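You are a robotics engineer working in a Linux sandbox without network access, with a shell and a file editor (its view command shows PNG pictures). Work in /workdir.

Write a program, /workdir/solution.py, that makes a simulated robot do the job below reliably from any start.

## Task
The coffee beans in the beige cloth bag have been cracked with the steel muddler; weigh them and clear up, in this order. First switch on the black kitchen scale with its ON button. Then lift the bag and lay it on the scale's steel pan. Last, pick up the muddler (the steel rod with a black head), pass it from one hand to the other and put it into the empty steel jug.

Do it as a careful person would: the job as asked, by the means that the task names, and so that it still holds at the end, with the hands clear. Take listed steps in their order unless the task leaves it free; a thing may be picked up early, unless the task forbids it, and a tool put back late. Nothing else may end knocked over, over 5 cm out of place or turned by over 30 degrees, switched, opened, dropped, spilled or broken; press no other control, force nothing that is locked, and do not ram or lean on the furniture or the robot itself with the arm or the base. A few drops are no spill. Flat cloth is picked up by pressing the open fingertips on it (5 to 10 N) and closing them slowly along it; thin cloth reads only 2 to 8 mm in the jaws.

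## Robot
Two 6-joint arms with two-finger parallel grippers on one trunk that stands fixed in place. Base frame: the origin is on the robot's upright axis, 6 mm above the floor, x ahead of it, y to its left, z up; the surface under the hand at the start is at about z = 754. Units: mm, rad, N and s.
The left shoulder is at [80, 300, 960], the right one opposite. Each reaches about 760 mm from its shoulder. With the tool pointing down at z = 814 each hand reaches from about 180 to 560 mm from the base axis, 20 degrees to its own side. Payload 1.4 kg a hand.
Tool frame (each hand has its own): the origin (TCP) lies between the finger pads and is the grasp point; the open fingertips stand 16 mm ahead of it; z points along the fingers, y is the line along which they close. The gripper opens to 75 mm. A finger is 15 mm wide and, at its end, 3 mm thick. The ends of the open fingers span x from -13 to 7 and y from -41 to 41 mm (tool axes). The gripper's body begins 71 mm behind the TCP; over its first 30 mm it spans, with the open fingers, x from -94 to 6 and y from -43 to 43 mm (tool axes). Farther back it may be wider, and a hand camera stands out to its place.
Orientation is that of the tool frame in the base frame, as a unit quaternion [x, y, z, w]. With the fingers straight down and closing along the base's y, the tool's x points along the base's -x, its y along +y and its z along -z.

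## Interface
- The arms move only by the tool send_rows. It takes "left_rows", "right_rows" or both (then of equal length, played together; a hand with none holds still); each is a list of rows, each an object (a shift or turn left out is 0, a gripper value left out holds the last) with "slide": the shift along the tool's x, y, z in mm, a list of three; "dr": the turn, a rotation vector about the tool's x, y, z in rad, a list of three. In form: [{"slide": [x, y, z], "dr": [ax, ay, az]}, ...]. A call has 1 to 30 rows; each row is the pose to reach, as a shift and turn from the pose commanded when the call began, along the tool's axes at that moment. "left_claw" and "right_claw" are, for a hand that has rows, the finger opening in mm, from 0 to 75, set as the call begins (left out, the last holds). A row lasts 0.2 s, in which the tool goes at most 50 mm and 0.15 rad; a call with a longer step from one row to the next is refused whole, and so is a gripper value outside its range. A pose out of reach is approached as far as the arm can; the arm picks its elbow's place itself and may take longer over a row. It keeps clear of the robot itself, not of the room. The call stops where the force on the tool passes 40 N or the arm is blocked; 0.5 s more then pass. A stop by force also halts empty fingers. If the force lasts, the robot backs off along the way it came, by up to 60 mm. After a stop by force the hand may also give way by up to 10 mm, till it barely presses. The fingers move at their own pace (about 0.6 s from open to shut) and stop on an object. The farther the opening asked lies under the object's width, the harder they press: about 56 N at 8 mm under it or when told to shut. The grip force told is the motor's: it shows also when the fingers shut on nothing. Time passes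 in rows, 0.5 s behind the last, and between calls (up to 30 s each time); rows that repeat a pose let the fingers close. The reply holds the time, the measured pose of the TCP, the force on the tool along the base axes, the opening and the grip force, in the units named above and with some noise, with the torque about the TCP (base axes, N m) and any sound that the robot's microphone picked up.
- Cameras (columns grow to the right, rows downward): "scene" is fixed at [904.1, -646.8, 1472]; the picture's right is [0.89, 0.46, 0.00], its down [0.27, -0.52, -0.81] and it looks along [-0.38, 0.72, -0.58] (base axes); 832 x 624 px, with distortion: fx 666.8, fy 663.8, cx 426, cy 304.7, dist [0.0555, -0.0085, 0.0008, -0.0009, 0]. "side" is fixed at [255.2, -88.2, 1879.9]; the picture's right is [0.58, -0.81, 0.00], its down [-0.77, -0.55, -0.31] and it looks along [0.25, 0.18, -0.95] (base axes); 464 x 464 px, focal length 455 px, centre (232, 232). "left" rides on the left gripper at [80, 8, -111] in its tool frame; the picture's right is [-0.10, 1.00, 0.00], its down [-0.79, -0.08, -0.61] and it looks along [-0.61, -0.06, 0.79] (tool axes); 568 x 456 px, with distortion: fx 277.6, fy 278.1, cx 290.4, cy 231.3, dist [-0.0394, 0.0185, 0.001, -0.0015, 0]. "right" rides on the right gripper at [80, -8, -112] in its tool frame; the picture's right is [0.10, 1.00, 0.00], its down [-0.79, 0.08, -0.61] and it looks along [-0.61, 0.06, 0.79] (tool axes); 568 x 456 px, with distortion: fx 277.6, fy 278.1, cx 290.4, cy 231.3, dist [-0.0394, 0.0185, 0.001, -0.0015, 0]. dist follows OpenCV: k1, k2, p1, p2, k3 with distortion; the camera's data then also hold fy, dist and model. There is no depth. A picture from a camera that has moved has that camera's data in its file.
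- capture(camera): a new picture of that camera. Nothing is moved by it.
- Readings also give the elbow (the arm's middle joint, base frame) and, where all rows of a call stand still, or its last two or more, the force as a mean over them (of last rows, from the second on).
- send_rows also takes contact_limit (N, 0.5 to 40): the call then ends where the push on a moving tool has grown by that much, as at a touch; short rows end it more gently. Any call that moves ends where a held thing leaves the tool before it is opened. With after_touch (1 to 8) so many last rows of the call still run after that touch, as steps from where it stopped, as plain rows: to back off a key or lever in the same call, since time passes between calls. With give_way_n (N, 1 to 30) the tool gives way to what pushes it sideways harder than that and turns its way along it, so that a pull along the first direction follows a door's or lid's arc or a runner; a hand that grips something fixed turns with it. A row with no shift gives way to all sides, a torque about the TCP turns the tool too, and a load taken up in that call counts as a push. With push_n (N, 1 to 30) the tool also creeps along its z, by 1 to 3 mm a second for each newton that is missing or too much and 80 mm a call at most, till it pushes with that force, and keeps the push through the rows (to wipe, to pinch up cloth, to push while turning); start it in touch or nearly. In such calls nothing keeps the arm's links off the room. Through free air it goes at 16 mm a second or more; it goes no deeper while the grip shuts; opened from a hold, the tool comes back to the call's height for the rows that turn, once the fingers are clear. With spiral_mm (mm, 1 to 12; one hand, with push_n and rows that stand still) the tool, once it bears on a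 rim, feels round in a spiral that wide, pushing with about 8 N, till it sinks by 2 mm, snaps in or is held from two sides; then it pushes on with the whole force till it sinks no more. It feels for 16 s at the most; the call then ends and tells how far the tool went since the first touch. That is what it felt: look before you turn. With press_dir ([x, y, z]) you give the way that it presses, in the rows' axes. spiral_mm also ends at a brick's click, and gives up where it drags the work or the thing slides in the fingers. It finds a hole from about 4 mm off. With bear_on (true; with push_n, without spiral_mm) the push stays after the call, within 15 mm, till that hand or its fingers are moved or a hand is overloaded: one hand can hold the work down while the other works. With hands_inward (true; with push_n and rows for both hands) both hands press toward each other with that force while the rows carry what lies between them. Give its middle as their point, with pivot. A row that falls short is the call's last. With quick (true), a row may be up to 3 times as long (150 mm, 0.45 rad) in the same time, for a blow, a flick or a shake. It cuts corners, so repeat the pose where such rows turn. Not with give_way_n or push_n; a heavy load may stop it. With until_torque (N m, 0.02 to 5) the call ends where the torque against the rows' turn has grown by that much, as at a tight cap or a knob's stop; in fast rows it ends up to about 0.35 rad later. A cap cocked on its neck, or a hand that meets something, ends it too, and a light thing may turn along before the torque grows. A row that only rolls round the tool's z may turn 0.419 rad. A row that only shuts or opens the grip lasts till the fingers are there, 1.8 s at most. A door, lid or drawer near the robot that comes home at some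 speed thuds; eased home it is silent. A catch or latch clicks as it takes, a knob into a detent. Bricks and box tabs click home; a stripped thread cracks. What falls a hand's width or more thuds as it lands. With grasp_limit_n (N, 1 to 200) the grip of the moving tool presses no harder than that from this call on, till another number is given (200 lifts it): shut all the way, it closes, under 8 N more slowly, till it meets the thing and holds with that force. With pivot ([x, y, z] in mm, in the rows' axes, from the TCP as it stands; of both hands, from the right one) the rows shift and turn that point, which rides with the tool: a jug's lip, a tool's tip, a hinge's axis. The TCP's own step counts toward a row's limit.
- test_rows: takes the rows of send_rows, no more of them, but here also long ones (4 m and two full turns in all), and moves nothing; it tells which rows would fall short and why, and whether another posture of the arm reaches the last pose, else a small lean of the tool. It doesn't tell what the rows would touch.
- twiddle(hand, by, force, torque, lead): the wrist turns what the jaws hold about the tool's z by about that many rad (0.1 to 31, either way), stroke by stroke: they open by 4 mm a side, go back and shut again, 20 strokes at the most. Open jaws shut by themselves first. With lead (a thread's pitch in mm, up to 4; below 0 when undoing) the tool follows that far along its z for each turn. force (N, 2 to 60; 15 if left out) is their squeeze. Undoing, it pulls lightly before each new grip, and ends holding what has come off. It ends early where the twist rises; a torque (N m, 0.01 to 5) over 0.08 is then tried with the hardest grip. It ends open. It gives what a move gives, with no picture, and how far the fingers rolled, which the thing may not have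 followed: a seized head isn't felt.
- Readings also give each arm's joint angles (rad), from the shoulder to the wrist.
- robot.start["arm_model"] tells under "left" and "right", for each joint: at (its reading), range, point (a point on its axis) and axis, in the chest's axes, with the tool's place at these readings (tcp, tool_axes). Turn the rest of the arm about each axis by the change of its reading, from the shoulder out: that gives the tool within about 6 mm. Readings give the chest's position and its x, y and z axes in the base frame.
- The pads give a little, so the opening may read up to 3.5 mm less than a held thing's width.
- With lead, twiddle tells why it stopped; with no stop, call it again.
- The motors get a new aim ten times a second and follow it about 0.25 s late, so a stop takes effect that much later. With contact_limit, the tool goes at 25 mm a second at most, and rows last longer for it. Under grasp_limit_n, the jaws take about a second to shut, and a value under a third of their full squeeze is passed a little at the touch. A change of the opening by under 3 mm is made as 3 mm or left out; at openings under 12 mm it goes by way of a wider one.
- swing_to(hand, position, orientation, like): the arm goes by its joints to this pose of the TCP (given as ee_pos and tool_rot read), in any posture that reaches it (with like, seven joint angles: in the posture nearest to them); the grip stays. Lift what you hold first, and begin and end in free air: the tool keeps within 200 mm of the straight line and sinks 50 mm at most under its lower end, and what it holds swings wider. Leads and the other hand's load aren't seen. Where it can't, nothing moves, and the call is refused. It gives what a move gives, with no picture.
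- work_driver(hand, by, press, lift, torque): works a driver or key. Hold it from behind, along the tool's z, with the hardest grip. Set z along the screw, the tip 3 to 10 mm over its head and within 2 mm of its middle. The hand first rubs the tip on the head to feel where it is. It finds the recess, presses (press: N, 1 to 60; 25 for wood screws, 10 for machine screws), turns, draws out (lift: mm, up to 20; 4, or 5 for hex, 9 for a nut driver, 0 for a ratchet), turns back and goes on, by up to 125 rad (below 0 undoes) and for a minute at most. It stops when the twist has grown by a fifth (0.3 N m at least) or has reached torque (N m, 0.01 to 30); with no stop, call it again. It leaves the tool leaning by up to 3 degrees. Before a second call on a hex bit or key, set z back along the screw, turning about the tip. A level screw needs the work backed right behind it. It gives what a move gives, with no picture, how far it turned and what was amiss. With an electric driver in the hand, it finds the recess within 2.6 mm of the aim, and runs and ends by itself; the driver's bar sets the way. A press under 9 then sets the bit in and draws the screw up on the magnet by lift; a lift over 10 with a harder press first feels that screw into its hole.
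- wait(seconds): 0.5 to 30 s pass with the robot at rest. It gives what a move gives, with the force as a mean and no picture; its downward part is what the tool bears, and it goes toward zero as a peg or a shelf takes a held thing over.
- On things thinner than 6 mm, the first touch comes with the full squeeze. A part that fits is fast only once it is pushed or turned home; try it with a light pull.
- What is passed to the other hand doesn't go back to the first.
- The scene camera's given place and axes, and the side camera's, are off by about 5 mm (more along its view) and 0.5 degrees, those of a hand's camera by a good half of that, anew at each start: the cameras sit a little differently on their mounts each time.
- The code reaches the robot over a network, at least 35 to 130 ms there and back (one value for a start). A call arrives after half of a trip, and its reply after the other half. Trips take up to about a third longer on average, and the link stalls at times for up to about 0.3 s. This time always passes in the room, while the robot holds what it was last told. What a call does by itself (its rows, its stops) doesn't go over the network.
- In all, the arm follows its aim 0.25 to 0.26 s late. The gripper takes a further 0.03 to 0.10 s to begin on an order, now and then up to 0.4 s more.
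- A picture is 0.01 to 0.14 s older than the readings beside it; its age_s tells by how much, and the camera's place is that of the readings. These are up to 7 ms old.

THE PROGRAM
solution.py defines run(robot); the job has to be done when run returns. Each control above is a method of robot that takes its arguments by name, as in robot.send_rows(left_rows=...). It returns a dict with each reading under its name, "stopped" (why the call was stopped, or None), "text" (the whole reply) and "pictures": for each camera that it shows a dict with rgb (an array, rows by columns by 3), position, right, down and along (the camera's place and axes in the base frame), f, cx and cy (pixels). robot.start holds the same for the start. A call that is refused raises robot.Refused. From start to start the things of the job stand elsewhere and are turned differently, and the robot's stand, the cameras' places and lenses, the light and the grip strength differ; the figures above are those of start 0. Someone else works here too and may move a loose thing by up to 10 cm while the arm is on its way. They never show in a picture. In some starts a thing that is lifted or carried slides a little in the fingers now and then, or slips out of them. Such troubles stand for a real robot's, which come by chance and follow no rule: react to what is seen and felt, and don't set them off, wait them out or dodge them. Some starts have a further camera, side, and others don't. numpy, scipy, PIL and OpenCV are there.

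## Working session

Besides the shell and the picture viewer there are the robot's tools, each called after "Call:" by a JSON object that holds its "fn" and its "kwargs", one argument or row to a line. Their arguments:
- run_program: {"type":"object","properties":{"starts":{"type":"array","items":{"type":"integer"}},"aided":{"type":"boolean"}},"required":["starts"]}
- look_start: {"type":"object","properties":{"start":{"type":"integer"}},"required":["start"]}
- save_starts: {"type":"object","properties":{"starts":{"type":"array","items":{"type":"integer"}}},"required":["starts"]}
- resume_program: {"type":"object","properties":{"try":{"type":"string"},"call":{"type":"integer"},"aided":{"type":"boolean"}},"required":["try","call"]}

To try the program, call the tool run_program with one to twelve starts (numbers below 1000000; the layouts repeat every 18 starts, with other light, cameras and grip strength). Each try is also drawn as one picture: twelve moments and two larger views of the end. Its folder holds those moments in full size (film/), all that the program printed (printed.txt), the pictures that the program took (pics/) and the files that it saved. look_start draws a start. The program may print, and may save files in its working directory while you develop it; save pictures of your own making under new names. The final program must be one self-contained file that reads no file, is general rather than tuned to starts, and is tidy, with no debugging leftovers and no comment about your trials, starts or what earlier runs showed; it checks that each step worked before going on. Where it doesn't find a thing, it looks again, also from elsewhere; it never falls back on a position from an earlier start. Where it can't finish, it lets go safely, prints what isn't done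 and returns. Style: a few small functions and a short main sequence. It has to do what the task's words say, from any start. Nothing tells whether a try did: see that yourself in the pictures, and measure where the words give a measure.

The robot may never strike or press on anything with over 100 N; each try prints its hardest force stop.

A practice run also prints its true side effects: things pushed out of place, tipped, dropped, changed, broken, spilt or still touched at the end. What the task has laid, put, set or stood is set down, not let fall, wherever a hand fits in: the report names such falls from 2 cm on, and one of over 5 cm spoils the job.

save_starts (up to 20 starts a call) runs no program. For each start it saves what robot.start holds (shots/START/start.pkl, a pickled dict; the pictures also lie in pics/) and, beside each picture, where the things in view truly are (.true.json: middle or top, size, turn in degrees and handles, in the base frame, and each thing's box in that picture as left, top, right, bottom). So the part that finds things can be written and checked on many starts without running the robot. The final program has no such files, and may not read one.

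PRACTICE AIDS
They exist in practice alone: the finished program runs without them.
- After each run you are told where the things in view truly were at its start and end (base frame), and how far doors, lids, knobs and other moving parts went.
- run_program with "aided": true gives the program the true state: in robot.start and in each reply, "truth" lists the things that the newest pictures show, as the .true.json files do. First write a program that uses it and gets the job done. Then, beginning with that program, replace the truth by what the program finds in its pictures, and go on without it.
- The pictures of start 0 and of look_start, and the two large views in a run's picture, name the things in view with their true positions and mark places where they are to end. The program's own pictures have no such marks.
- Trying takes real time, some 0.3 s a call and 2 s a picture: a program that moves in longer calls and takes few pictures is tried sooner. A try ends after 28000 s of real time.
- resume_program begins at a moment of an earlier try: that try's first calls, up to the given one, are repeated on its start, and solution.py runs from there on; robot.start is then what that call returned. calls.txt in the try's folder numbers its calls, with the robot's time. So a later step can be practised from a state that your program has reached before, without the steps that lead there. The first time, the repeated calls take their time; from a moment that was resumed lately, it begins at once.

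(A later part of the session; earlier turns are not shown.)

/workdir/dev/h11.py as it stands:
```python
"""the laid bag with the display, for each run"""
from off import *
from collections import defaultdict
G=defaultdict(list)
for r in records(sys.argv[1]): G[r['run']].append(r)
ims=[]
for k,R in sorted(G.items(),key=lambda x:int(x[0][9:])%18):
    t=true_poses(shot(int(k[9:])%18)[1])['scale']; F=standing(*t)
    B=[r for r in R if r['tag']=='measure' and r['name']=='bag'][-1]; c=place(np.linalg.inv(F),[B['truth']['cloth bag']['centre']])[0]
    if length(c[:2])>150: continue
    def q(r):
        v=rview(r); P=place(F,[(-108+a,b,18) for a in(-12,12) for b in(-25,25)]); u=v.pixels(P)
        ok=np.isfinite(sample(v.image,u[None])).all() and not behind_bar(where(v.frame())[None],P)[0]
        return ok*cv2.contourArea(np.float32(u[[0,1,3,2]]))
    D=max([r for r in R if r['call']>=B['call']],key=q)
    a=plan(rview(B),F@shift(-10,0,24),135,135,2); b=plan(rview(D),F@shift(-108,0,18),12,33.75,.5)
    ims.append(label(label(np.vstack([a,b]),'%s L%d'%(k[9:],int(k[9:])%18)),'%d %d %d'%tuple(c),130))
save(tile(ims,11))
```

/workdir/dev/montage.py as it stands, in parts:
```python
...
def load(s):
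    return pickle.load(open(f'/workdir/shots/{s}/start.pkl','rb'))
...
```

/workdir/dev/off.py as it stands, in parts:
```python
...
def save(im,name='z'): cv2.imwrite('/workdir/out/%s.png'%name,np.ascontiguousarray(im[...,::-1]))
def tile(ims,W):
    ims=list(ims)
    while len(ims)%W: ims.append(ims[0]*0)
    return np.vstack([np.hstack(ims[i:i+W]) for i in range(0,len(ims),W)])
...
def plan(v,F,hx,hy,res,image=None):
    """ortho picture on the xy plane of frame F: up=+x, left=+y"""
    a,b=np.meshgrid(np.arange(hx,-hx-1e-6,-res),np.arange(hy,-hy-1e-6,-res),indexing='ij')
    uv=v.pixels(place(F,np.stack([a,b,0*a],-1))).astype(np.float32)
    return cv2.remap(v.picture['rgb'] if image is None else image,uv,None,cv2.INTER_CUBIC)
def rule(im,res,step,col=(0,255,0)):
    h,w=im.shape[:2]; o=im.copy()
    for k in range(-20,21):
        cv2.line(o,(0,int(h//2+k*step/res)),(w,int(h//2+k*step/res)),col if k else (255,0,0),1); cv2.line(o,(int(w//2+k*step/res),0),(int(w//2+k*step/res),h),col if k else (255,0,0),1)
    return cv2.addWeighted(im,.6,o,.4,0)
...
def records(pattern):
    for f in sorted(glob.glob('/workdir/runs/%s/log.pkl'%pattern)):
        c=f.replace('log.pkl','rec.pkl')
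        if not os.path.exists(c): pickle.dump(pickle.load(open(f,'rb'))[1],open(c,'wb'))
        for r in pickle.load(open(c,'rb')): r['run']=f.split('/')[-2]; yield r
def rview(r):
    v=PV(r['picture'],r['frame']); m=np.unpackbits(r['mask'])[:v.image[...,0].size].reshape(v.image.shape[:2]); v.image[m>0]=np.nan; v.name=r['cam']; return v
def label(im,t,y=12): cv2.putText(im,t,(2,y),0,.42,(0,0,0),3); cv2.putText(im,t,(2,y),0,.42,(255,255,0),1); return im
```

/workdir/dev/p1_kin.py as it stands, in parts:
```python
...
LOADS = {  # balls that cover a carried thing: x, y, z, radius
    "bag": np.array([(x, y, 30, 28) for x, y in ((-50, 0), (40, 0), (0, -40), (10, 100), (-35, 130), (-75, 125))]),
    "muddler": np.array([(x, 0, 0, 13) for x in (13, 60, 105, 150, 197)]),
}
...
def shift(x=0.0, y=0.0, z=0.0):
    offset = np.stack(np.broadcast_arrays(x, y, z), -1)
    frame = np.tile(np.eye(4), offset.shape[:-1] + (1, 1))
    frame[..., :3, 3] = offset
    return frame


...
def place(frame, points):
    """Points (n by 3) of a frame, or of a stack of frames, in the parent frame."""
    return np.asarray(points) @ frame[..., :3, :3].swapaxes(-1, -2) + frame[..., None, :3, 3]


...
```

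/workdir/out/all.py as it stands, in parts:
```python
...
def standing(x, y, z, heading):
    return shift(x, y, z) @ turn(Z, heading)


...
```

Call:
{"fn": "run_program", "kwargs": {
  "starts": [74,117,78,101,106,95,108,75],
  "aided": true
}}

```text
start 74: the program ran to its end; ended at 292 s after 165 calls; force stops 0; side effects: bean bag is still touched; picture: runs/027_start74/film.png
truly, at the start (base frame, mm): power button middle [227.0, -178.0, 770.0], slid to -0.0 (shut 0.0, open 1.0); cloth bag middle [695.0, -394.0, 784.0]; scale pan top [263.0, -291.0, 777.0], turned -138.0 degrees; steel muddler middle [147.0, -521.0, 766.0], turned -138.0 degrees; steel milk jug middle [474.0, -133.0, 808.0], turned 8.0 degrees; kitchen scale middle [243.0, -268.0, 765.0], turned -138.0 degrees; drawstring middle [697.0, -294.0, 761.0]; clear plastic cup middle [456.0, -615.0, 803.0], turned -118.0 degrees; round wooden board middle [669.0, -443.0, 766.0], turned -138.0 degrees; filter plate middle [439.0, -735.0, 875.0], turned -138.0 degrees; coffee drip filter middle [439.0, -735.0, 919.0], turned -138.0 degrees; measuring jug middle [431.0, -717.0, 812.0], turned 112.0 degrees; filter lid middle [439.0, -735.0, 975.0], turned -138.0 degrees
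truly, at the end (base frame, mm): power button middle [227.0, -178.0, 770.0], slid to -0.0 (shut 0.0, open 1.0); cloth bag middle [249.0, -316.0, 794.0]; scale pan top [263.0, -291.0, 777.0], turned -138.0 degrees; steel muddler middle [147.0, -521.0, 766.0], turned -138.0 degrees; steel milk jug middle [474.0, -133.0, 808.0], turned 8.0 degrees; kitchen scale middle [243.0, -268.0, 765.0], turned -138.0 degrees; drawstring middle [280.0, -225.0, 782.0]; tare button middle [156.0, -242.0, 770.0], slid to -0.0 (shut 0.0, open 1.0); clear plastic cup middle [456.0, -615.0, 803.0], turned -118.0 degrees; filter lid middle [439.0, -735.0, 975.0], turned -138.0 degrees; coffee drip filter middle [439.0, -735.0, 919.0], turned -138.0 degrees; filter plate middle [439.0, -735.0, 875.0], turned -138.0 degrees; measuring jug middle [431.0, -717.0, 812.0], turned 112.0 degrees
truly, parts that move: power button slides from 0 (shut) to 1 (open) mm: -0 at the start, -0 to 1.1 on the way, -0 at the end; tare button slides from 0 (shut) to 1 (open) mm: -0 at the start, -0 to -0 on the way, -0 at the end; wire clasp turns from 0 (shut) to 100 (open) degrees: -0 at the start, -0 to -0 on the way, -0 at the end; swing stopper turns from 0 (shut) to 110 (open) degrees: 0 at the start, 0 to 0 on the way, 0 at the end; frother button slides from 0 (shut) to 1 (open) mm: -0 at the start, -0 to -0 on the way, -0 at the end
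weigh_bag: the scale seems to have been moved
weigh_bag: the right arm fell short
Done.

start 117: the program ran to its end; ended at 298 s after 170 calls; force stops 0; side effects: none; picture: runs/027_start117/film.png
truly, at the start (base frame, mm): power button middle [273.0, -173.0, 773.0], slid to -0.0 (shut 0.0, open 1.0); cloth bag middle [742.0, -386.0, 787.0]; scale pan top [309.0, -286.0, 781.0], turned -138.0 degrees; steel muddler middle [194.0, -517.0, 769.0], turned -138.0 degrees; steel milk jug middle [431.0, -194.0, 812.0], turned -55.0 degrees; kitchen scale middle [289.0, -263.0, 769.0], turned -138.0 degrees; tare button middle [202.0, -237.0, 773.0], slid to -0.0 (shut 0.0, open 1.0); clear plastic cup middle [505.0, -609.0, 806.0], turned -118.0 degrees; drawstring middle [744.0, -286.0, 764.0]; round wooden board middle [716.0, -435.0, 769.0], turned -138.0 degrees; filter plate middle [488.0, -729.0, 879.0], turned -138.0 degrees; coffee drip filter middle [488.0, -729.0, 922.0], turned -138.0 degrees; measuring jug middle [480.0, -711.0, 815.0], turned 112.0 degrees; filter lid middle [488.0, -729.0, 978.0], turned -138.0 degrees
truly, at the end (base frame, mm): power button middle [273.0, -173.0, 773.0], slid to -0.0 (shut 0.0, open 1.0); cloth bag middle [308.0, -276.0, 797.0]; scale pan top [309.0, -286.0, 781.0], turned -138.0 degrees; steel muddler middle [194.0, -517.0, 769.0], turned -138.0 degrees; steel milk jug middle [431.0, -194.0, 812.0], turned -55.0 degrees; kitchen scale middle [289.0, -263.0, 769.0], turned -138.0 degrees; tare button middle [202.0, -237.0, 773.0], slid to -0.0 (shut 0.0, open 1.0); drawstring middle [404.0, -257.0, 772.0]; clear plastic cup middle [505.0, -609.0, 806.0], turned -118.0 degrees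; filter lid middle [488.0, -729.0, 978.0], turned -138.0 degrees; coffee drip filter middle [488.0, -729.0, 922.0], turned -138.0 degrees; filter plate middle [488.0, -729.0, 879.0], turned -138.0 degrees; measuring jug middle [480.0, -711.0, 815.0], turned 112.0 degrees
truly, parts that move: power button slides from 0 (shut) to 1 (open) mm: -0 at the start, -0 to 1.2 on the way, -0 at the end; tare button slides from 0 (shut) to 1 (open) mm: -0 at the start, -0 to -0 on the way, -0 at the end; wire clasp turns from 0 (shut) to 100 (open) degrees: -0 at the start, -0 to -0 on the way, -0 at the end; swing stopper turns from 0 (shut) to 110 (open) degrees: 0 at the start, 0 to 0 on the way, 0 at the end; frother button slides from 0 (shut) to 1 (open) mm: -0 at the start, -0 to -0 on the way, -0 at the end
switch_on: the scale seems to have been moved
weigh_bag: the scale seems to have been moved
Done.

start 78: the program ran to its end; ended at 253 s after 147 calls; force stops 0; side effects: none; picture: runs/027_start78/film.png
truly, at the start (base frame, mm): power button middle [279.0, -149.0, 782.0], slid to -0.0 (shut 0.0, open 1.0); cloth bag middle [734.0, -390.0, 796.0]; scale pan top [308.0, -263.0, 789.0], turned -142.0 degrees; steel muddler middle [180.0, -487.0, 778.0], turned -142.0 degrees; steel milk jug middle [426.0, -89.0, 820.0], turned 98.0 degrees; kitchen scale middle [290.0, -239.0, 777.0], turned -142.0 degrees; tare button middle [204.0, -208.0, 782.0], slid to -0.0 (shut 0.0, open 1.0); clear plastic cup middle [484.0, -598.0, 815.0], turned -122.0 degrees; drawstring middle [742.0, -290.0, 773.0]; round wooden board middle [705.0, -437.0, 778.0], turned -142.0 degrees; measuring jug middle [453.0, -698.0, 824.0], turned 108.0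 degrees; filter plate middle [459.0, -717.0, 887.0], turned -142.0 degrees; coffee drip filter middle [459.0, -717.0, 931.0], turned -142.0 degrees; filter lid middle [459.0, -717.0, 987.0], turned -142.0 degrees
truly, at the end (base frame, mm): power button middle [279.0, -149.0, 782.0], slid to -0.0 (shut 0.0, open 1.0); cloth bag middle [304.0, -263.0, 805.0]; scale pan top [308.0, -263.0, 789.0], turned -142.0 degrees; steel muddler middle [180.0, -487.0, 778.0], turned -142.0 degrees; steel milk jug middle [426.0, -89.0, 820.0], turned 98.0 degrees; kitchen scale middle [290.0, -239.0, 777.0], turned -142.0 degrees; tare button middle [204.0, -208.0, 782.0], slid to -0.0 (shut 0.0, open 1.0); drawstring middle [384.0, -213.0, 779.0]; clear plastic cup middle [484.0, -598.0, 815.0], turned -122.0 degrees; filter lid middle [459.0, -717.0, 987.0], turned -142.0 degrees; coffee drip filter middle [459.0, -717.0, 931.0], turned -142.0 degrees; filter plate middle [459.0, -717.0, 887.0], turned -142.0 degrees; measuring jug middle [453.0, -698.0, 824.0], turned 108.0 degrees; blue-handled spoon middle [148.0, -804.0, 853.0], turned 38.0 degrees; grey plastic tub middle [31.0, -736.0, 826.0], turned -142.0 degrees
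truly, parts that move: power button slides from 0 (shut) to 1 (open) mm: -0 at the start, -0 to 1.2 on the way, -0 at the end; tare button slides from 0 (shut) to 1 (open) mm: -0 at the start, -0 to -0 on the way, -0 at the end; wire clasp turns from 0 (shut) to 100 (open) degrees: -0 at the start, -0 to -0 on the way, -0 at the end; swing stopper turns from 0 (shut) to 110 (open) degrees: 0 at the start, 0 to 0 on the way, 0 at the end; frother button slides from 0 (shut) to 1 (open) mm: -0 at the start, -0 to -0 on the way, -0 at the end
weigh_bag: the scale seems to have been moved
Done.

start 101: the program ran to its end; ended at 263 s after 143 calls; force stops 0; side effects: none; picture: runs/027_start101/film.png
truly, at the start (base frame, mm): power button middle [274.0, -147.0, 771.0], slid to -0.0 (shut 0.0, open 1.0); cloth bag middle [770.0, -285.0, 785.0]; scale pan top [327.0, -253.0, 778.0], turned -129.0 degrees; steel muddler middle [249.0, -499.0, 767.0], turned -129.0 degrees; steel milk jug middle [554.0, 35.0, 809.0], turned 12.0 degrees; kitchen scale middle [304.0, -234.0, 766.0], turned -129.0 degrees; tare button middle [213.0, -222.0, 771.0], slid to -0.0 (shut 0.0, open 1.0); clear plastic cup middle [570.0, -542.0, 804.0], turned -109.0 degrees; round wooden board middle [752.0, -338.0, 767.0], turned -129.0 degrees; drawstring middle [756.0, -186.0, 762.0]; filter plate middle [572.0, -663.0, 876.0], turned -129.0 degrees; coffee drip filter middle [572.0, -663.0, 920.0], turned -129.0 degrees; measuring jug middle [562.0, -647.0, 813.0], turned 121.0 degrees; filter lid middle [572.0, -663.0, 976.0], turned -129.0 degrees
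truly, at the end (base frame, mm): power button middle [274.0, -147.0, 771.0], slid to -0.0 (shut 0.0, open 1.0); cloth bag middle [334.0, -260.0, 793.0]; scale pan top [327.0, -253.0, 778.0], turned -129.0 degrees; steel muddler middle [249.0, -499.0, 767.0], turned -129.0 degrees; steel milk jug middle [554.0, 35.0, 809.0], turned 12.0 degrees; tare button middle [213.0, -222.0, 771.0], slid to -0.0 (shut 0.0, open 1.0); kitchen scale middle [304.0, -234.0, 766.0], turned -129.0 degrees; drawstring middle [403.0, -196.0, 766.0]; clear plastic cup middle [570.0, -542.0, 804.0], turned -109.0 degrees; filter lid middle [572.0, -663.0, 976.0], turned -129.0 degrees; grey plastic tub middle [157.0, -775.0, 815.0], turned -129.0 degrees; coffee drip filter middle [572.0, -663.0, 920.0], turned -129.0 degrees; filter plate middle [572.0, -663.0, 876.0], turned -129.0 degrees; blue-handled spoon middle [287.0, -815.0, 842.0], turned 51.0 degrees
truly, parts that move: power button slides from 0 (shut) to 1 (open) mm: -0 at the start, -0 to 1.1 on the way, -0 at the end; tare button slides from 0 (shut) to 1 (open) mm: -0 at the start, -0 to -0 on the way, -0 at the end; wire clasp turns from 0 (shut) to 100 (open) degrees: -0 at the start, -0 to -0 on the way, -0 at the end; swing stopper turns from 0 (shut) to 110 (open) degrees: 0 at the start, 0 to 0 on the way, 0 at the end; frother button slides from 0 (shut) to 1 (open) mm: -0 at the start, -0 to -0 on the way, -0 at the end
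weigh_bag: the scale seems to have been moved
Done.

start 106: the program ran to its end; ended at 270 s after 147 calls; force stops 0; side effects: none; picture: runs/027_start106/film.png
truly, at the start (base frame, mm): power button middle [274.0, -199.0, 783.0], slid to -0.0 (shut 0.0, open 1.0); cloth bag middle [750.0, -396.0, 797.0]; scale pan top [314.0, -310.0, 790.0], turned -136.0 degrees; steel muddler middle [207.0, -545.0, 779.0], turned -136.0 degrees; steel milk jug middle [606.0, -56.0, 821.0], turned -169.0 degrees; kitchen scale middle [293.0, -288.0, 778.0], turned -136.0 degrees; tare button middle [205.0, -265.0, 783.0], slid to -0.0 (shut 0.0, open 1.0); clear plastic cup middle [520.0, -627.0, 816.0], turned -116.0 degrees; drawstring middle [748.0, -296.0, 774.0]; round wooden board middle [725.0, -446.0, 779.0], turned -136.0 degrees
truly, at the end (base frame, mm): power button middle [274.0, -199.0, 783.0], slid to -0.0 (shut 0.0, open 1.0); cloth bag middle [309.0, -311.0, 807.0]; scale pan top [314.0, -310.0, 790.0], turned -136.0 degrees; steel muddler middle [207.0, -545.0, 779.0], turned -136.0 degrees; steel milk jug middle [606.0, -56.0, 821.0], turned -169.0 degrees; kitchen scale middle [293.0, -288.0, 778.0], turned -136.0 degrees; tare button middle [205.0, -265.0, 783.0], slid to -0.0 (shut 0.0, open 1.0); drawstring middle [379.0, -247.0, 780.0]; clear plastic cup middle [520.0, -627.0, 816.0], turned -116.0 degrees; filter lid middle [507.0, -747.0, 988.0], turned -136.0 degrees; coffee drip filter middle [507.0, -747.0, 932.0], turned -136.0 degrees
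truly, parts that move: power button slides from 0 (shut) to 1 (open) mm: -0 at the start, -0 to 1.2 on the way, -0 at the end; tare button slides from 0 (shut) to 1 (open) mm: -0 at the start, -0 to -0 on the way, -0 at the end; wire clasp turns from 0 (shut) to 100 (open) degrees: -0 at the start, -0 to -0 on the way, -0 at the end; swing stopper turns from 0 (shut) to 110 (open) degrees: 0 at the start, 0 to 0 on the way, 0 at the end; frother button slides from 0 (shut) to 1 (open) mm: -0 at the start, -0 to -0 on the way, -0 at the end
weigh_bag: the scale seems to have been moved
Done.

start 95: the program ran to its end; ended at 266 s after 142 calls; force stops 0; side effects: none; picture: runs/027_start95/film.png
truly, at the start (base frame, mm): power button middle [306.0, 13.0, 772.0], slid to -0.0 (shut 0.0, open 1.0); cloth bag middle [795.0, 176.0, 786.0]; scale pan top [409.0, -44.0, 780.0], turned -95.0 degrees; steel muddler middle [482.0, -292.0, 768.0], turned -95.0 degrees; steel milk jug middle [421.0, 146.0, 811.0], turned 65.0 degrees; tare button middle [297.0, -82.0, 772.0], slid to -0.0 (shut 0.0, open 1.0); kitchen scale middle [380.0, -42.0, 768.0], turned -95.0 degrees; grey plastic tub middle [560.0, -572.0, 816.0], turned -95.0 degrees; drawstring middle [728.0, 251.0, 763.0]; long steel spoon middle [666.0, -569.0, 824.0], turned -95.0 degrees; blue-handled spoon middle [690.0, -534.0, 843.0], turned 85.0 degrees; dish rack middle [595.0, -641.0, 828.0], turned -95.0 degrees; clear plastic cup middle [772.0, -149.0, 805.0], turned -75.0 degrees; green plastic spoon middle [719.0, -533.0, 832.0], turned 85.0 degrees; steel drain tray middle [596.0, -655.0, 764.0], turned -95.0 degrees; milk frother middle [786.0, 490.0, 778.0],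 turned -73.0 degrees
truly, at the end (base frame, mm): power button middle [306.0, 13.0, 772.0], slid to -0.0 (shut 0.0, open 1.0); cloth bag middle [409.0, -47.0, 798.0]; scale pan top [409.0, -44.0, 780.0], turned -95.0 degrees; steel muddler middle [482.0, -292.0, 768.0], turned -95.0 degrees; steel milk jug middle [421.0, 146.0, 811.0], turned 65.0 degrees; tare button middle [297.0, -82.0, 772.0], slid to -0.0 (shut 0.0, open 1.0); grey plastic tub middle [560.0, -572.0, 816.0], turned -95.0 degrees; tall glass middle [203.0, -768.0, 831.0], turned -95.0 degrees
truly, parts that move: power button slides from 0 (shut) to 1 (open) mm: -0 at the start, -0 to 1.2 on the way, -0 at the end; tare button slides from 0 (shut) to 1 (open) mm: -0 at the start, -0 to -0 on the way, -0 at the end; wire clasp turns from 0 (shut) to 100 (open) degrees: -0 at the start, -0 to -0 on the way, -0 at the end; swing stopper turns from 0 (shut) to 110 (open) degrees: 0 at the start, 0 to 0 on the way, 0 at the end; whisk turns from 0 (shut) to 360 (open) degrees: 0.1 at the start, 0.1 to 0.1 on the way, 0.1 at the end
weigh_bag: the scale seems to have been moved
Done.

start 108: the program ran to its end; ended at 234 s after 141 calls; force stops 0; side effects: none; picture: runs/027_start108/film.png
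truly, at the start (base frame, mm): power button middle [351.0, 51.0, 771.0], slid to -0.0 (shut 0.0, open 1.0); cloth bag middle [816.0, 273.0, 785.0]; scale pan top [460.0, 6.0, 778.0], turned -88.0 degrees; steel muddler middle [563.0, -230.0, 767.0], turned -88.0 degrees; steel milk jug middle [484.0, 242.0, 809.0], turned -28.0 degrees; tare button middle [354.0, -45.0, 771.0], slid to -0.0 (shut 0.0, open 1.0); kitchen scale middle [430.0, 5.0, 766.0], turned -88.0 degrees; grey plastic tub middle [676.0, -499.0, 815.0], turned -88.0 degrees; drawstring middle [740.0, 339.0, 762.0]; dish rack middle [719.0, -562.0, 827.0], turned -88.0 degrees; long steel spoon middle [781.0, -482.0, 822.0], turned -88.0 degrees; steel drain tray middle [721.0, -576.0, 762.0], turned -88.0 degrees
truly, at the end (base frame, mm): power button middle [351.0, 51.0, 771.0], slid to -0.0 (shut 0.0, open 1.0); cloth bag middle [460.0, 0.0, 795.0]; scale pan top [460.0, 6.0, 778.0], turned -88.0 degrees; steel muddler middle [563.0, -230.0, 767.0], turned -88.0 degrees; steel milk jug middle [484.0, 242.0, 809.0], turned -28.0 degrees; tall glass middle [346.0, -738.0, 829.0], turned -88.0 degrees; tare button middle [354.0, -45.0, 771.0], slid to -0.0 (shut 0.0, open 1.0); drawstring middle [462.0, 90.0, 768.0]
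truly, parts that move: power button slides from 0 (shut) to 1 (open) mm: -0 at the start, -0 to 1.2 on the way, -0 at the end; tare button slides from 0 (shut) to 1 (open) mm: -0 at the start, -0 to -0 on the way, -0 at the end; wire clasp turns from 0 (shut) to 100 (open) degrees: -0 at the start, -0 to -0 on the way, -0 at the end; swing stopper turns from 0 (shut) to 110 (open) degrees: 0 at the start, 0 to 0 on the way, 0 at the end; frother button slides from 0 (shut) to 1 (open) mm: -0 at the start, -0 to -0 on the way, -0 at the end
weigh_bag: the scale seems to have been moved
Done.

start 75: the program ran to its end; ended at 249 s after 145 calls; force stops 0; side effects: none; picture: runs/027_start75/film.png
truly, at the start (base frame, mm): power button middle [281.0, 32.0, 777.0], slid to -0.0 (shut 0.0, open 1.0); cloth bag middle [741.0, 264.0, 791.0]; scale pan top [391.0, -10.0, 785.0], turned -87.0 degrees; steel muddler middle [499.0, -245.0, 773.0], turned -87.0 degrees; steel milk jug middle [393.0, 161.0, 816.0], turned 139.0 degrees; tare button middle [286.0, -64.0, 777.0], slid to -0.0 (shut 0.0, open 1.0); drawstring middle [663.0, 328.0, 768.0]; kitchen scale middle [361.0, -12.0, 773.0], turned -87.0 degrees; grey plastic tub middle [617.0, -511.0, 821.0], turned -87.0 degrees; long steel spoon middle [722.0, -491.0, 829.0], turned -87.0 degrees; blue-handled spoon middle [740.0, -453.0, 848.0], turned 93.0 degrees; dish rack middle [662.0, -573.0, 833.0], turned -87.0 degrees; milk frother middle [685.0, 573.0, 783.0], turned -64.0 degrees; round wooden board middle [762.0, 213.0, 773.0], turned -87.0 degrees; steel drain tray middle [664.0, -587.0, 769.0], turned -87.0 degrees; frother button middle [701.0, 575.0, 796.0], slid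 to -0.0 (shut 0.0, open 1.0)
truly, at the end (base frame, mm): power button middle [281.0, 32.0, 777.0], slid to -0.0 (shut 0.0, open 1.0); cloth bag middle [396.0, -15.0, 804.0]; scale pan top [391.0, -10.0, 785.0], turned -87.0 degrees; steel muddler middle [499.0, -245.0, 773.0], turned -87.0 degrees; steel milk jug middle [393.0, 161.0, 816.0], turned 139.0 degrees; tall glass middle [292.0, -757.0, 836.0], turned -87.0 degrees; tare button middle [286.0, -64.0, 777.0], slid to -0.0 (shut 0.0, open 1.0); grey plastic tub middle [617.0, -511.0, 821.0], turned -87.0 degrees; drawstring middle [331.0, 18.0, 791.0]
truly, parts that move: power button slides from 0 (shut) to 1 (open) mm: -0 at the start, -0 to 1.2 on the way, -0 at the end; tare button slides from 0 (shut) to 1 (open) mm: -0 at the start, -0 to -0 on the way, -0 at the end; frother button slides from 0 (shut) to 1 (open) mm: -0 at the start, -0 to -0 on the way, -0 at the end; wire clasp turns from 0 (shut) to 100 (open) degrees: -0 at the start, -0 to -0 on the way, -0 at the end; swing stopper turns from 0 (shut) to 110 (open) degrees: 0 at the start, 0 to 0 on the way, 0 at the end; whisk turns from 0 (shut) to 360 (open) degrees: 0.1 at the start, 0.1 to 0.1 on the way, 0.1 at the end
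weigh_bag: the scale seems to have been moved
Done.
```

```bash
cd /workdir/dev; tail -42 ../runs/027_start74/notes.txt | cut -c1-150; python3 h11.py '027_*'
```

```text
105 hover scale scene 0.53 [10.5, 127.33, 0.0, 0.6]
106 hover scale side 0.43 [55.01, 70.67, 0.0, -4.54]
107 hover scale left 0.81 [-9.05, -90.4, 0.0, -0.04]
108 TROUBLE the scale seems to have been moved
109 plan 2.49 5462 [0.2, -0.02, 1.46, 1.53, -0.13, -0.93]
109 carry 258.33
111 measure scale right 0.49 [265.08, -285.68, 753.65, 5.4]
111 fit right 0.67 0.6
111 plan 5.22 5364 [0.18, -0.45, 1.67, 1.52, -0.18, 1.0]
111 carry 307.3
114 measure scale right 0.48 [280.04, -272.3, 753.62, 5.66]
114 fit right 0.64 3.27
114 plan 3.95 1059 [-0.07, -0.15, 2.41, 0.68, 0.07, 0.29]
114 carry 307.33
115 plan 0.75 1951 [-0.97, 0.14, 1.71, 0.69, 0.48, 1.12]
117 plan 3.95 1059 [-0.07, -0.15, 2.41, 0.68, 0.07, 0.29]
118 beyond [4.46, 4.12, 3.93]
119 hover scale scene 0.53 [-129.02, 41.15, -0.0, -1.38]
120 hover scale side 0.61 [5.66, 6.9, 0.0, 0.05]
121 hover scale left 0.9 [-2.7, 1.36, 0.0, -0.1]
122 hover scale right 0.4 [117.03, 136.21, -0.0, -1.64]
126 TROUBLE the right arm fell short
126 plan 4.88 1076 [-0.09, -0.02, 2.31, 0.75, 0.03, 0.19]
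126 carry 192.83
127 plan 0.75 1951 [-0.97, 0.14, 1.71, 0.69, 0.48, 1.12]
128 plan 4.88 1076 [-0.09, -0.02, 2.31, 0.75, 0.03, 0.19]
129 beyond [4.43, 4.08, 3.88]
130 hover scale scene 0.54 [-129.55, 41.37, -0.0, -1.38]
131 hover scale side 0.59 [-2.1, 3.92, 0.0, 0.05]
132 hover scale left 0.91 [0.95, 3.78, -0.0, -0.04]
133 hover scale right 0.51 [6.67, 1.02, 0.0, -0.05]
138 hover scale scene 0.54 [-129.6, 41.2, 0.0, -1.37]
139 hover scale side 0.46 [-15.79, -132.05, 0.0, -0.3]
140 hover scale left 0.62 [-8.94, 2.72, -0.0, -0.04]
141 hover scale right 0.36 [-5.87, -9.2, -0.0, -0.11]
146 beyond [4.56, 4.19, 3.97]
151 beyond [4.53, 4.17, 3.96]
156 beyond [4.46, 4.1, 3.89]
159 plan 4.23 2647 [-0.23, -0.29, 1.93, 1.46, 0.01, 1.18]
161 measure bag right 0.96 [221.13, -341.59, 782.59, 5.13]
161 off pan [-23.18, 21.25, -29.0]
161 plan 2.09 5771 [0.72, 0.27, 1.47, 1.54, 0.09, -0.89]
```

View /workdir/out/z.png

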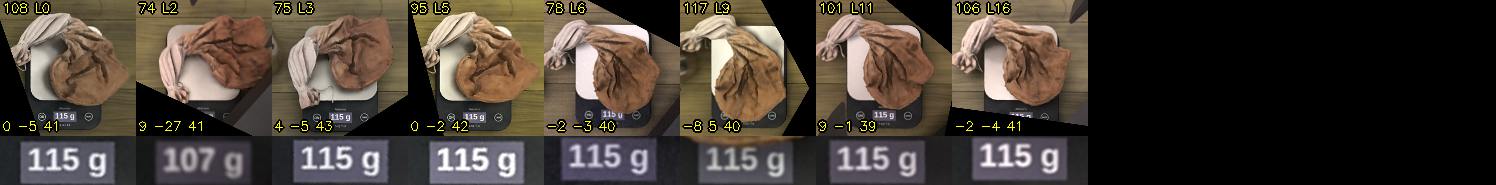

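View /workdir/runs/027_start74/film.png

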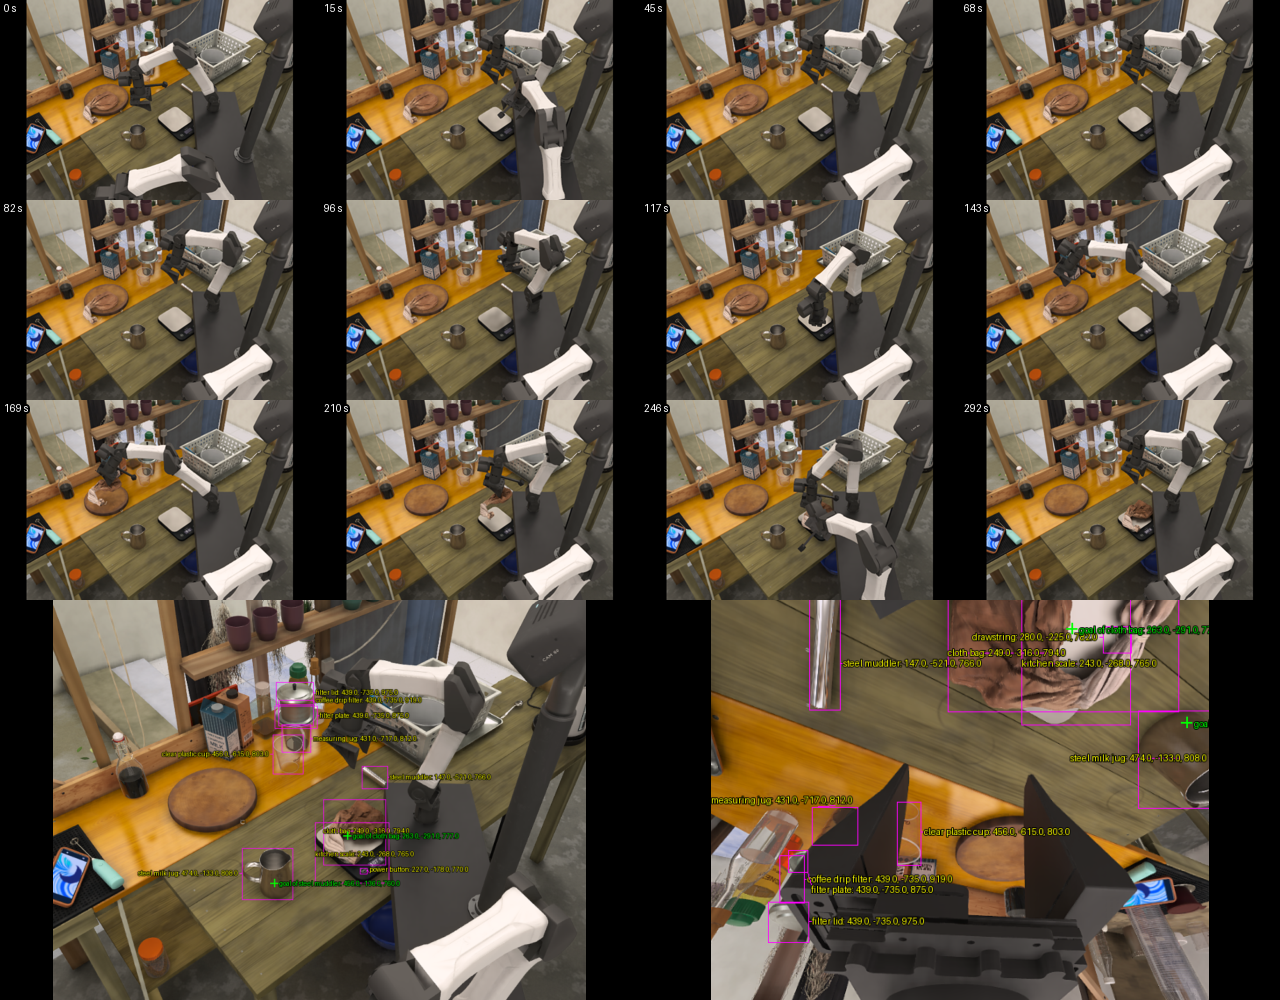

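```bash
cd /workdir/dev; python3 - <<'E'
from off import *
L,R=pickle.load(open('/workdir/runs/027_start74/log.pkl','rb'))
for i,(n,k,d) in enumerate(L):
    if i<84: continue
    b=[t for t in d.get('truth',[]) if t['name']=='cloth bag']
    if n=='capture' and k['camera']!='right': continue
    print(i,n[:4],{a:(len(v) if 'rows' in a else v) for a,v in k.items()},d.get('right_ee_pos',''),d.get('right_finger_gap',''),b[0]['centre'] if b else '',d.get('stopped') or '')
r=[r for r in R if r['call']==141][0]; B=r['tools']['right']@r['held']['right']; print(B, place(B,[[0,32,15]]), np.linalg.inv(r['held']['right']))
E
for f in ../runs/02[0-7]_*/notes.txt; do n=$(grep -c beyond $f); [ $n -gt 2 ] && echo -n "$(basename $(dirname $f)):$n "; done
```

```text
84 send {'right_rows': 1} [655.7, -402.0, 916.7] 74.8 [695.0, -394.0, 784.0] 
85 send {'right_rows': 1} [655.7, -402.1, 919.7] 74.8 [695.0, -394.0, 784.0] 
86 send {'right_rows': 5} [669.7, -405.2, 880.2] 74.8 [695.0, -394.0, 784.0] 
87 send {'right_rows': 1} [672.8, -404.9, 879.8] 74.8 [695.0, -394.0, 784.0] 
88 send {'right_rows': 1} [670.4, -404.0, 869.4] 74.8 [695.0, -394.0, 784.0] 
89 send {'right_rows': 1} [668.3, -404.5, 870.5] 74.8 [695.0, -394.0, 784.0] 
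90 send {'right_rows': 1} [670.0, -403.1, 872.9] 74.8 [695.0, -394.0, 784.0] 
91 send {'right_rows': 1} [669.9, -404.5, 873.0] 74.8 [695.0, -394.0, 784.0] 
92 send {'right_rows': 4} [674.7, -404.4, 853.7] 74.8 [695.0, -394.0, 784.0] 
93 send {'right_rows': 1} [670.4, -404.4, 839.5] 74.8 [695.0, -394.0, 784.0] 
97 capt {'camera': 'right'}   [695.0, -394.0, 784.0] 
98 send {'right_rows': 14} [665.5, -404.4, 818.5] 74.8 [695.0, -394.0, 784.0] 
99 send {'right_rows': 1, 'right_claw': 0} [668.6, -409.8, 822.3] 5.4 [693.0, -392.0, 794.0] 
100 send {'right_rows': 27} [628.2, -398.3, 958.9] 5.1 [651.0, -384.0, 921.0] 
101 send {'right_rows': 29} [248.6, -202.1, 946.6] 5.1 [270.0, -206.0, 912.0] 
102 send {'left_rows': 25} [248.4, -202.2, 946.5] 5.1 [270.0, -207.0, 912.0] 
104 capt {'camera': 'right'}   [270.0, -207.0, 912.0] 
108 send {'right_rows': 1} [248.4, -202.2, 946.5] 5.1 [270.0, -207.0, 912.0] 
109 send {'left_rows': 24} [248.4, -202.2, 946.5] 5.1 [269.0, -207.0, 912.0] 
110 send {'right_rows': 28} [336.9, -254.3, 1009.0] 5.1 [330.0, -239.0, 974.0] 
111 capt {'camera': 'right'}   [330.0, -239.0, 974.0] 
112 send {'right_rows': 30} [259.0, -198.8, 1054.6] 4.9 [279.0, -192.0, 1021.0] 
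113 send {'right_rows': 3} [251.4, -198.8, 1059.1] 4.9 [274.0, -194.0, 1025.0] 
114 capt {'camera': 'right'}   [274.0, -194.0, 1025.0] 
115 send {'right_rows': 14} [243.5, -308.6, 947.9] 4.9 [260.0, -300.0, 913.0] 
116 send {'left_rows': 29} [243.5, -308.7, 947.9] 4.9 [260.0, -300.0, 912.0] 
118 capt {'camera': 'right'}   [260.0, -300.0, 912.0] 
122 capt {'camera': 'right'}   [260.0, -300.0, 912.0] 
123 send {'right_rows': 6} [242.5, -309.3, 892.7] 4.9 [260.0, -300.0, 857.0] 
124 send {'right_rows': 1} [243.5, -310.9, 890.4] 4.9 [261.0, -302.0, 855.0] 
125 send {'right_rows': 4} [244.4, -311.1, 877.2] 4.9 [262.0, -302.0, 842.0] 
126 send {'right_rows': 8} [241.8, -310.6, 940.2] 4.9 [258.0, -302.0, 904.0] 
127 send {'right_rows': 8} [245.1, -313.4, 939.7] 4.9 [259.0, -303.0, 905.0] 
129 capt {'camera': 'right'}   [259.0, -303.0, 905.0] 
133 capt {'camera': 'right'}   [259.0, -303.0, 905.0] 
134 send {'right_rows': 6} [246.7, -314.1, 889.0] 4.9 [261.0, -303.0, 854.0] 
135 send {'right_rows': 4} [247.8, -314.9, 848.5] 4.9 [264.0, -303.0, 816.0] 
136 send {'right_rows': 1} [246.2, -313.2, 847.4] 4.9 [263.0, -301.0, 815.0] 
137 send {'right_rows': 1} [245.5, -313.0, 847.9] 4.9 [263.0, -301.0, 816.0] 
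141 capt {'camera': 'right'}   [263.0, -301.0, 816.0] 
142 send {'right_rows': 6} [237.9, -310.5, 818.3] 4.6 [258.0, -299.0, 797.0] 
143 send {'right_rows': 1, 'right_claw': 40} [236.9, -310.9, 816.3] 39.4 [257.0, -301.0, 792.0] 
144 send {'right_rows': 1, 'right_claw': 72} [239.2, -309.9, 814.2] 72.4 [254.0, -312.0, 794.0] 
145 send {'right_rows': 9} [244.3, -311.3, 884.3] 72.4 [255.0, -313.0, 794.0] 
146 capt {'camera': 'right'}   [255.0, -313.0, 794.0] 
147 send {'right_rows': 11} [246.8, -313.4, 812.1] 72.4 [255.0, -313.0, 793.0] 
148 send {'right_rows': 1, 'right_claw': 40} [245.1, -317.4, 815.9] 40.8 [252.0, -312.0, 795.0] stopped in row 1 (right hand): the held thing left the tool; the commanded pose is now the measured one
149 send {'right_rows': 1, 'right_claw': 72} [245.3, -316.9, 815.8] 71.8 [251.0, -316.0, 794.0] 
150 send {'right_rows': 9} [244.1, -314.1, 884.3] 71.8 [251.0, -316.0, 794.0] 
151 capt {'camera': 'right'}   [251.0, -316.0, 794.0] 
152 send {'right_rows': 11} [246.6, -315.3, 811.4] 71.8 [251.0, -316.0, 794.0] 
153 send {'right_rows': 1, 'right_claw': 40} [245.1, -319.3, 811.9] 42.1 [249.0, -313.0, 795.0] 
154 send {'right_rows': 1, 'right_claw': 72} [245.6, -316.2, 811.0] 72.1 [249.0, -316.0, 794.0] 
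155 send {'right_rows': 9} [243.6, -313.9, 883.5] 72.1 [249.0, -316.0, 794.0] 
156 capt {'camera': 'right'}   [249.0, -316.0, 794.0] 
157 send {'right_rows': 11} [245.8, -315.2, 811.6] 72.1 [249.0, -316.0, 794.0] 
158 send {'right_rows': 15} [244.1, -313.8, 937.2] 72.1 [249.0, -316.0, 794.0] 
159 send {'left_rows': 29} [244.1, -313.9, 937.2] 72.1 [249.0, -316.0, 794.0] 
160 send {'right_rows': 16} [253.9, -304.0, 952.2] 72.1 [249.0, -316.0, 794.0] 
161 capt {'camera': 'right'}   [249.0, -316.0, 794.0] 
162 send {'right_rows': 30} [296.3, -168.9, 942.5] 72.1 [249.0, -316.0, 794.0] 
163 send {'right_rows': 2} [298.5, -154.6, 942.1] 72.1 [249.0, -316.0, 794.0] 
164 capt {'camera': 'right'}   [249.0, -316.0, 794.0] 
165 send {'right_rows': 24} [241.8, -399.4, 994.6] 72.1 [249.0, -316.0, 794.0] 
[[   0.47    0.71    0.53  226.44]
 [  -0.77    0.62   -0.14 -315.05]
 [  -0.43   -0.34    0.84  817.18]
 [   0.      0.      0.      1.  ]] [[ 257.04 -297.45  818.8 ]] [[-0.63 -0.62  0.46 -7.64]
 [-0.51  0.78  0.35  5.98]
 [-0.58 -0.01 -0.82 33.95]
 [ 0.    0.    0.    1.  ]]
020_start36:3 020_start37:3 020_start38:6 020_start39:3 020_start40:3 020_start41:3 020_start43:3 020_start44:3 020_start45:3 020_start46:3 020_start47:3 021_start38:5 021_start48:3 021_start49:3 021_start50:3 021_start51:3 021_start53:3 021_start62:3 021_start63:3 021_start65:3 022_start52:3 022_start54:3 022_start55:3 022_start56:3 022_start57:3 022_start58:3 022_start59:3 022_start60:3 022_start61:3 022_start64:3 022_start66:3 022_start67:3 023_start54:3 023_start56:4 023_start60:3 023_start61:3 023_start68:3 023_start69:3 023_start70:3 023_start71:3 023_start72:4 023_start73:3 023_start78:3 023_start80:3 025_start96:3 026_start114:3 026_start99:3 027_start101:3 027_start106:3 027_start108:3 027_start117:3 027_start74:6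 027_start75:3 027_start78:3 027_start95:3 
```

```bash
cd /workdir/dev; cat > k2.py <<'E'
from off import *
from collections import defaultdict
G=defaultdict(list)
for r in records(sys.argv[1]): G[r['run']].append(r)
ims=[]
for k,R in sorted(G.items(),key=lambda x:int(x[0][9:])%18):
    B=[r for r in R if r['tag']=='measure' and r['name']=='bag'][-1]
    a=rule(plan(rview(B),standing(*B['pose'])@shift(0,40,8),120,140,.8),.8,20)
    for x,y,z,r in LOADS['bag']: cv2.circle(a,(int(175-(y-40)/.8),int(150-x/.8)),int(r/.8),(255,255,0))
    ims.append(label(a,k))
save(tile(ims,4))
E
python3 k2.py '027_*'
```

```text
(no output)
```

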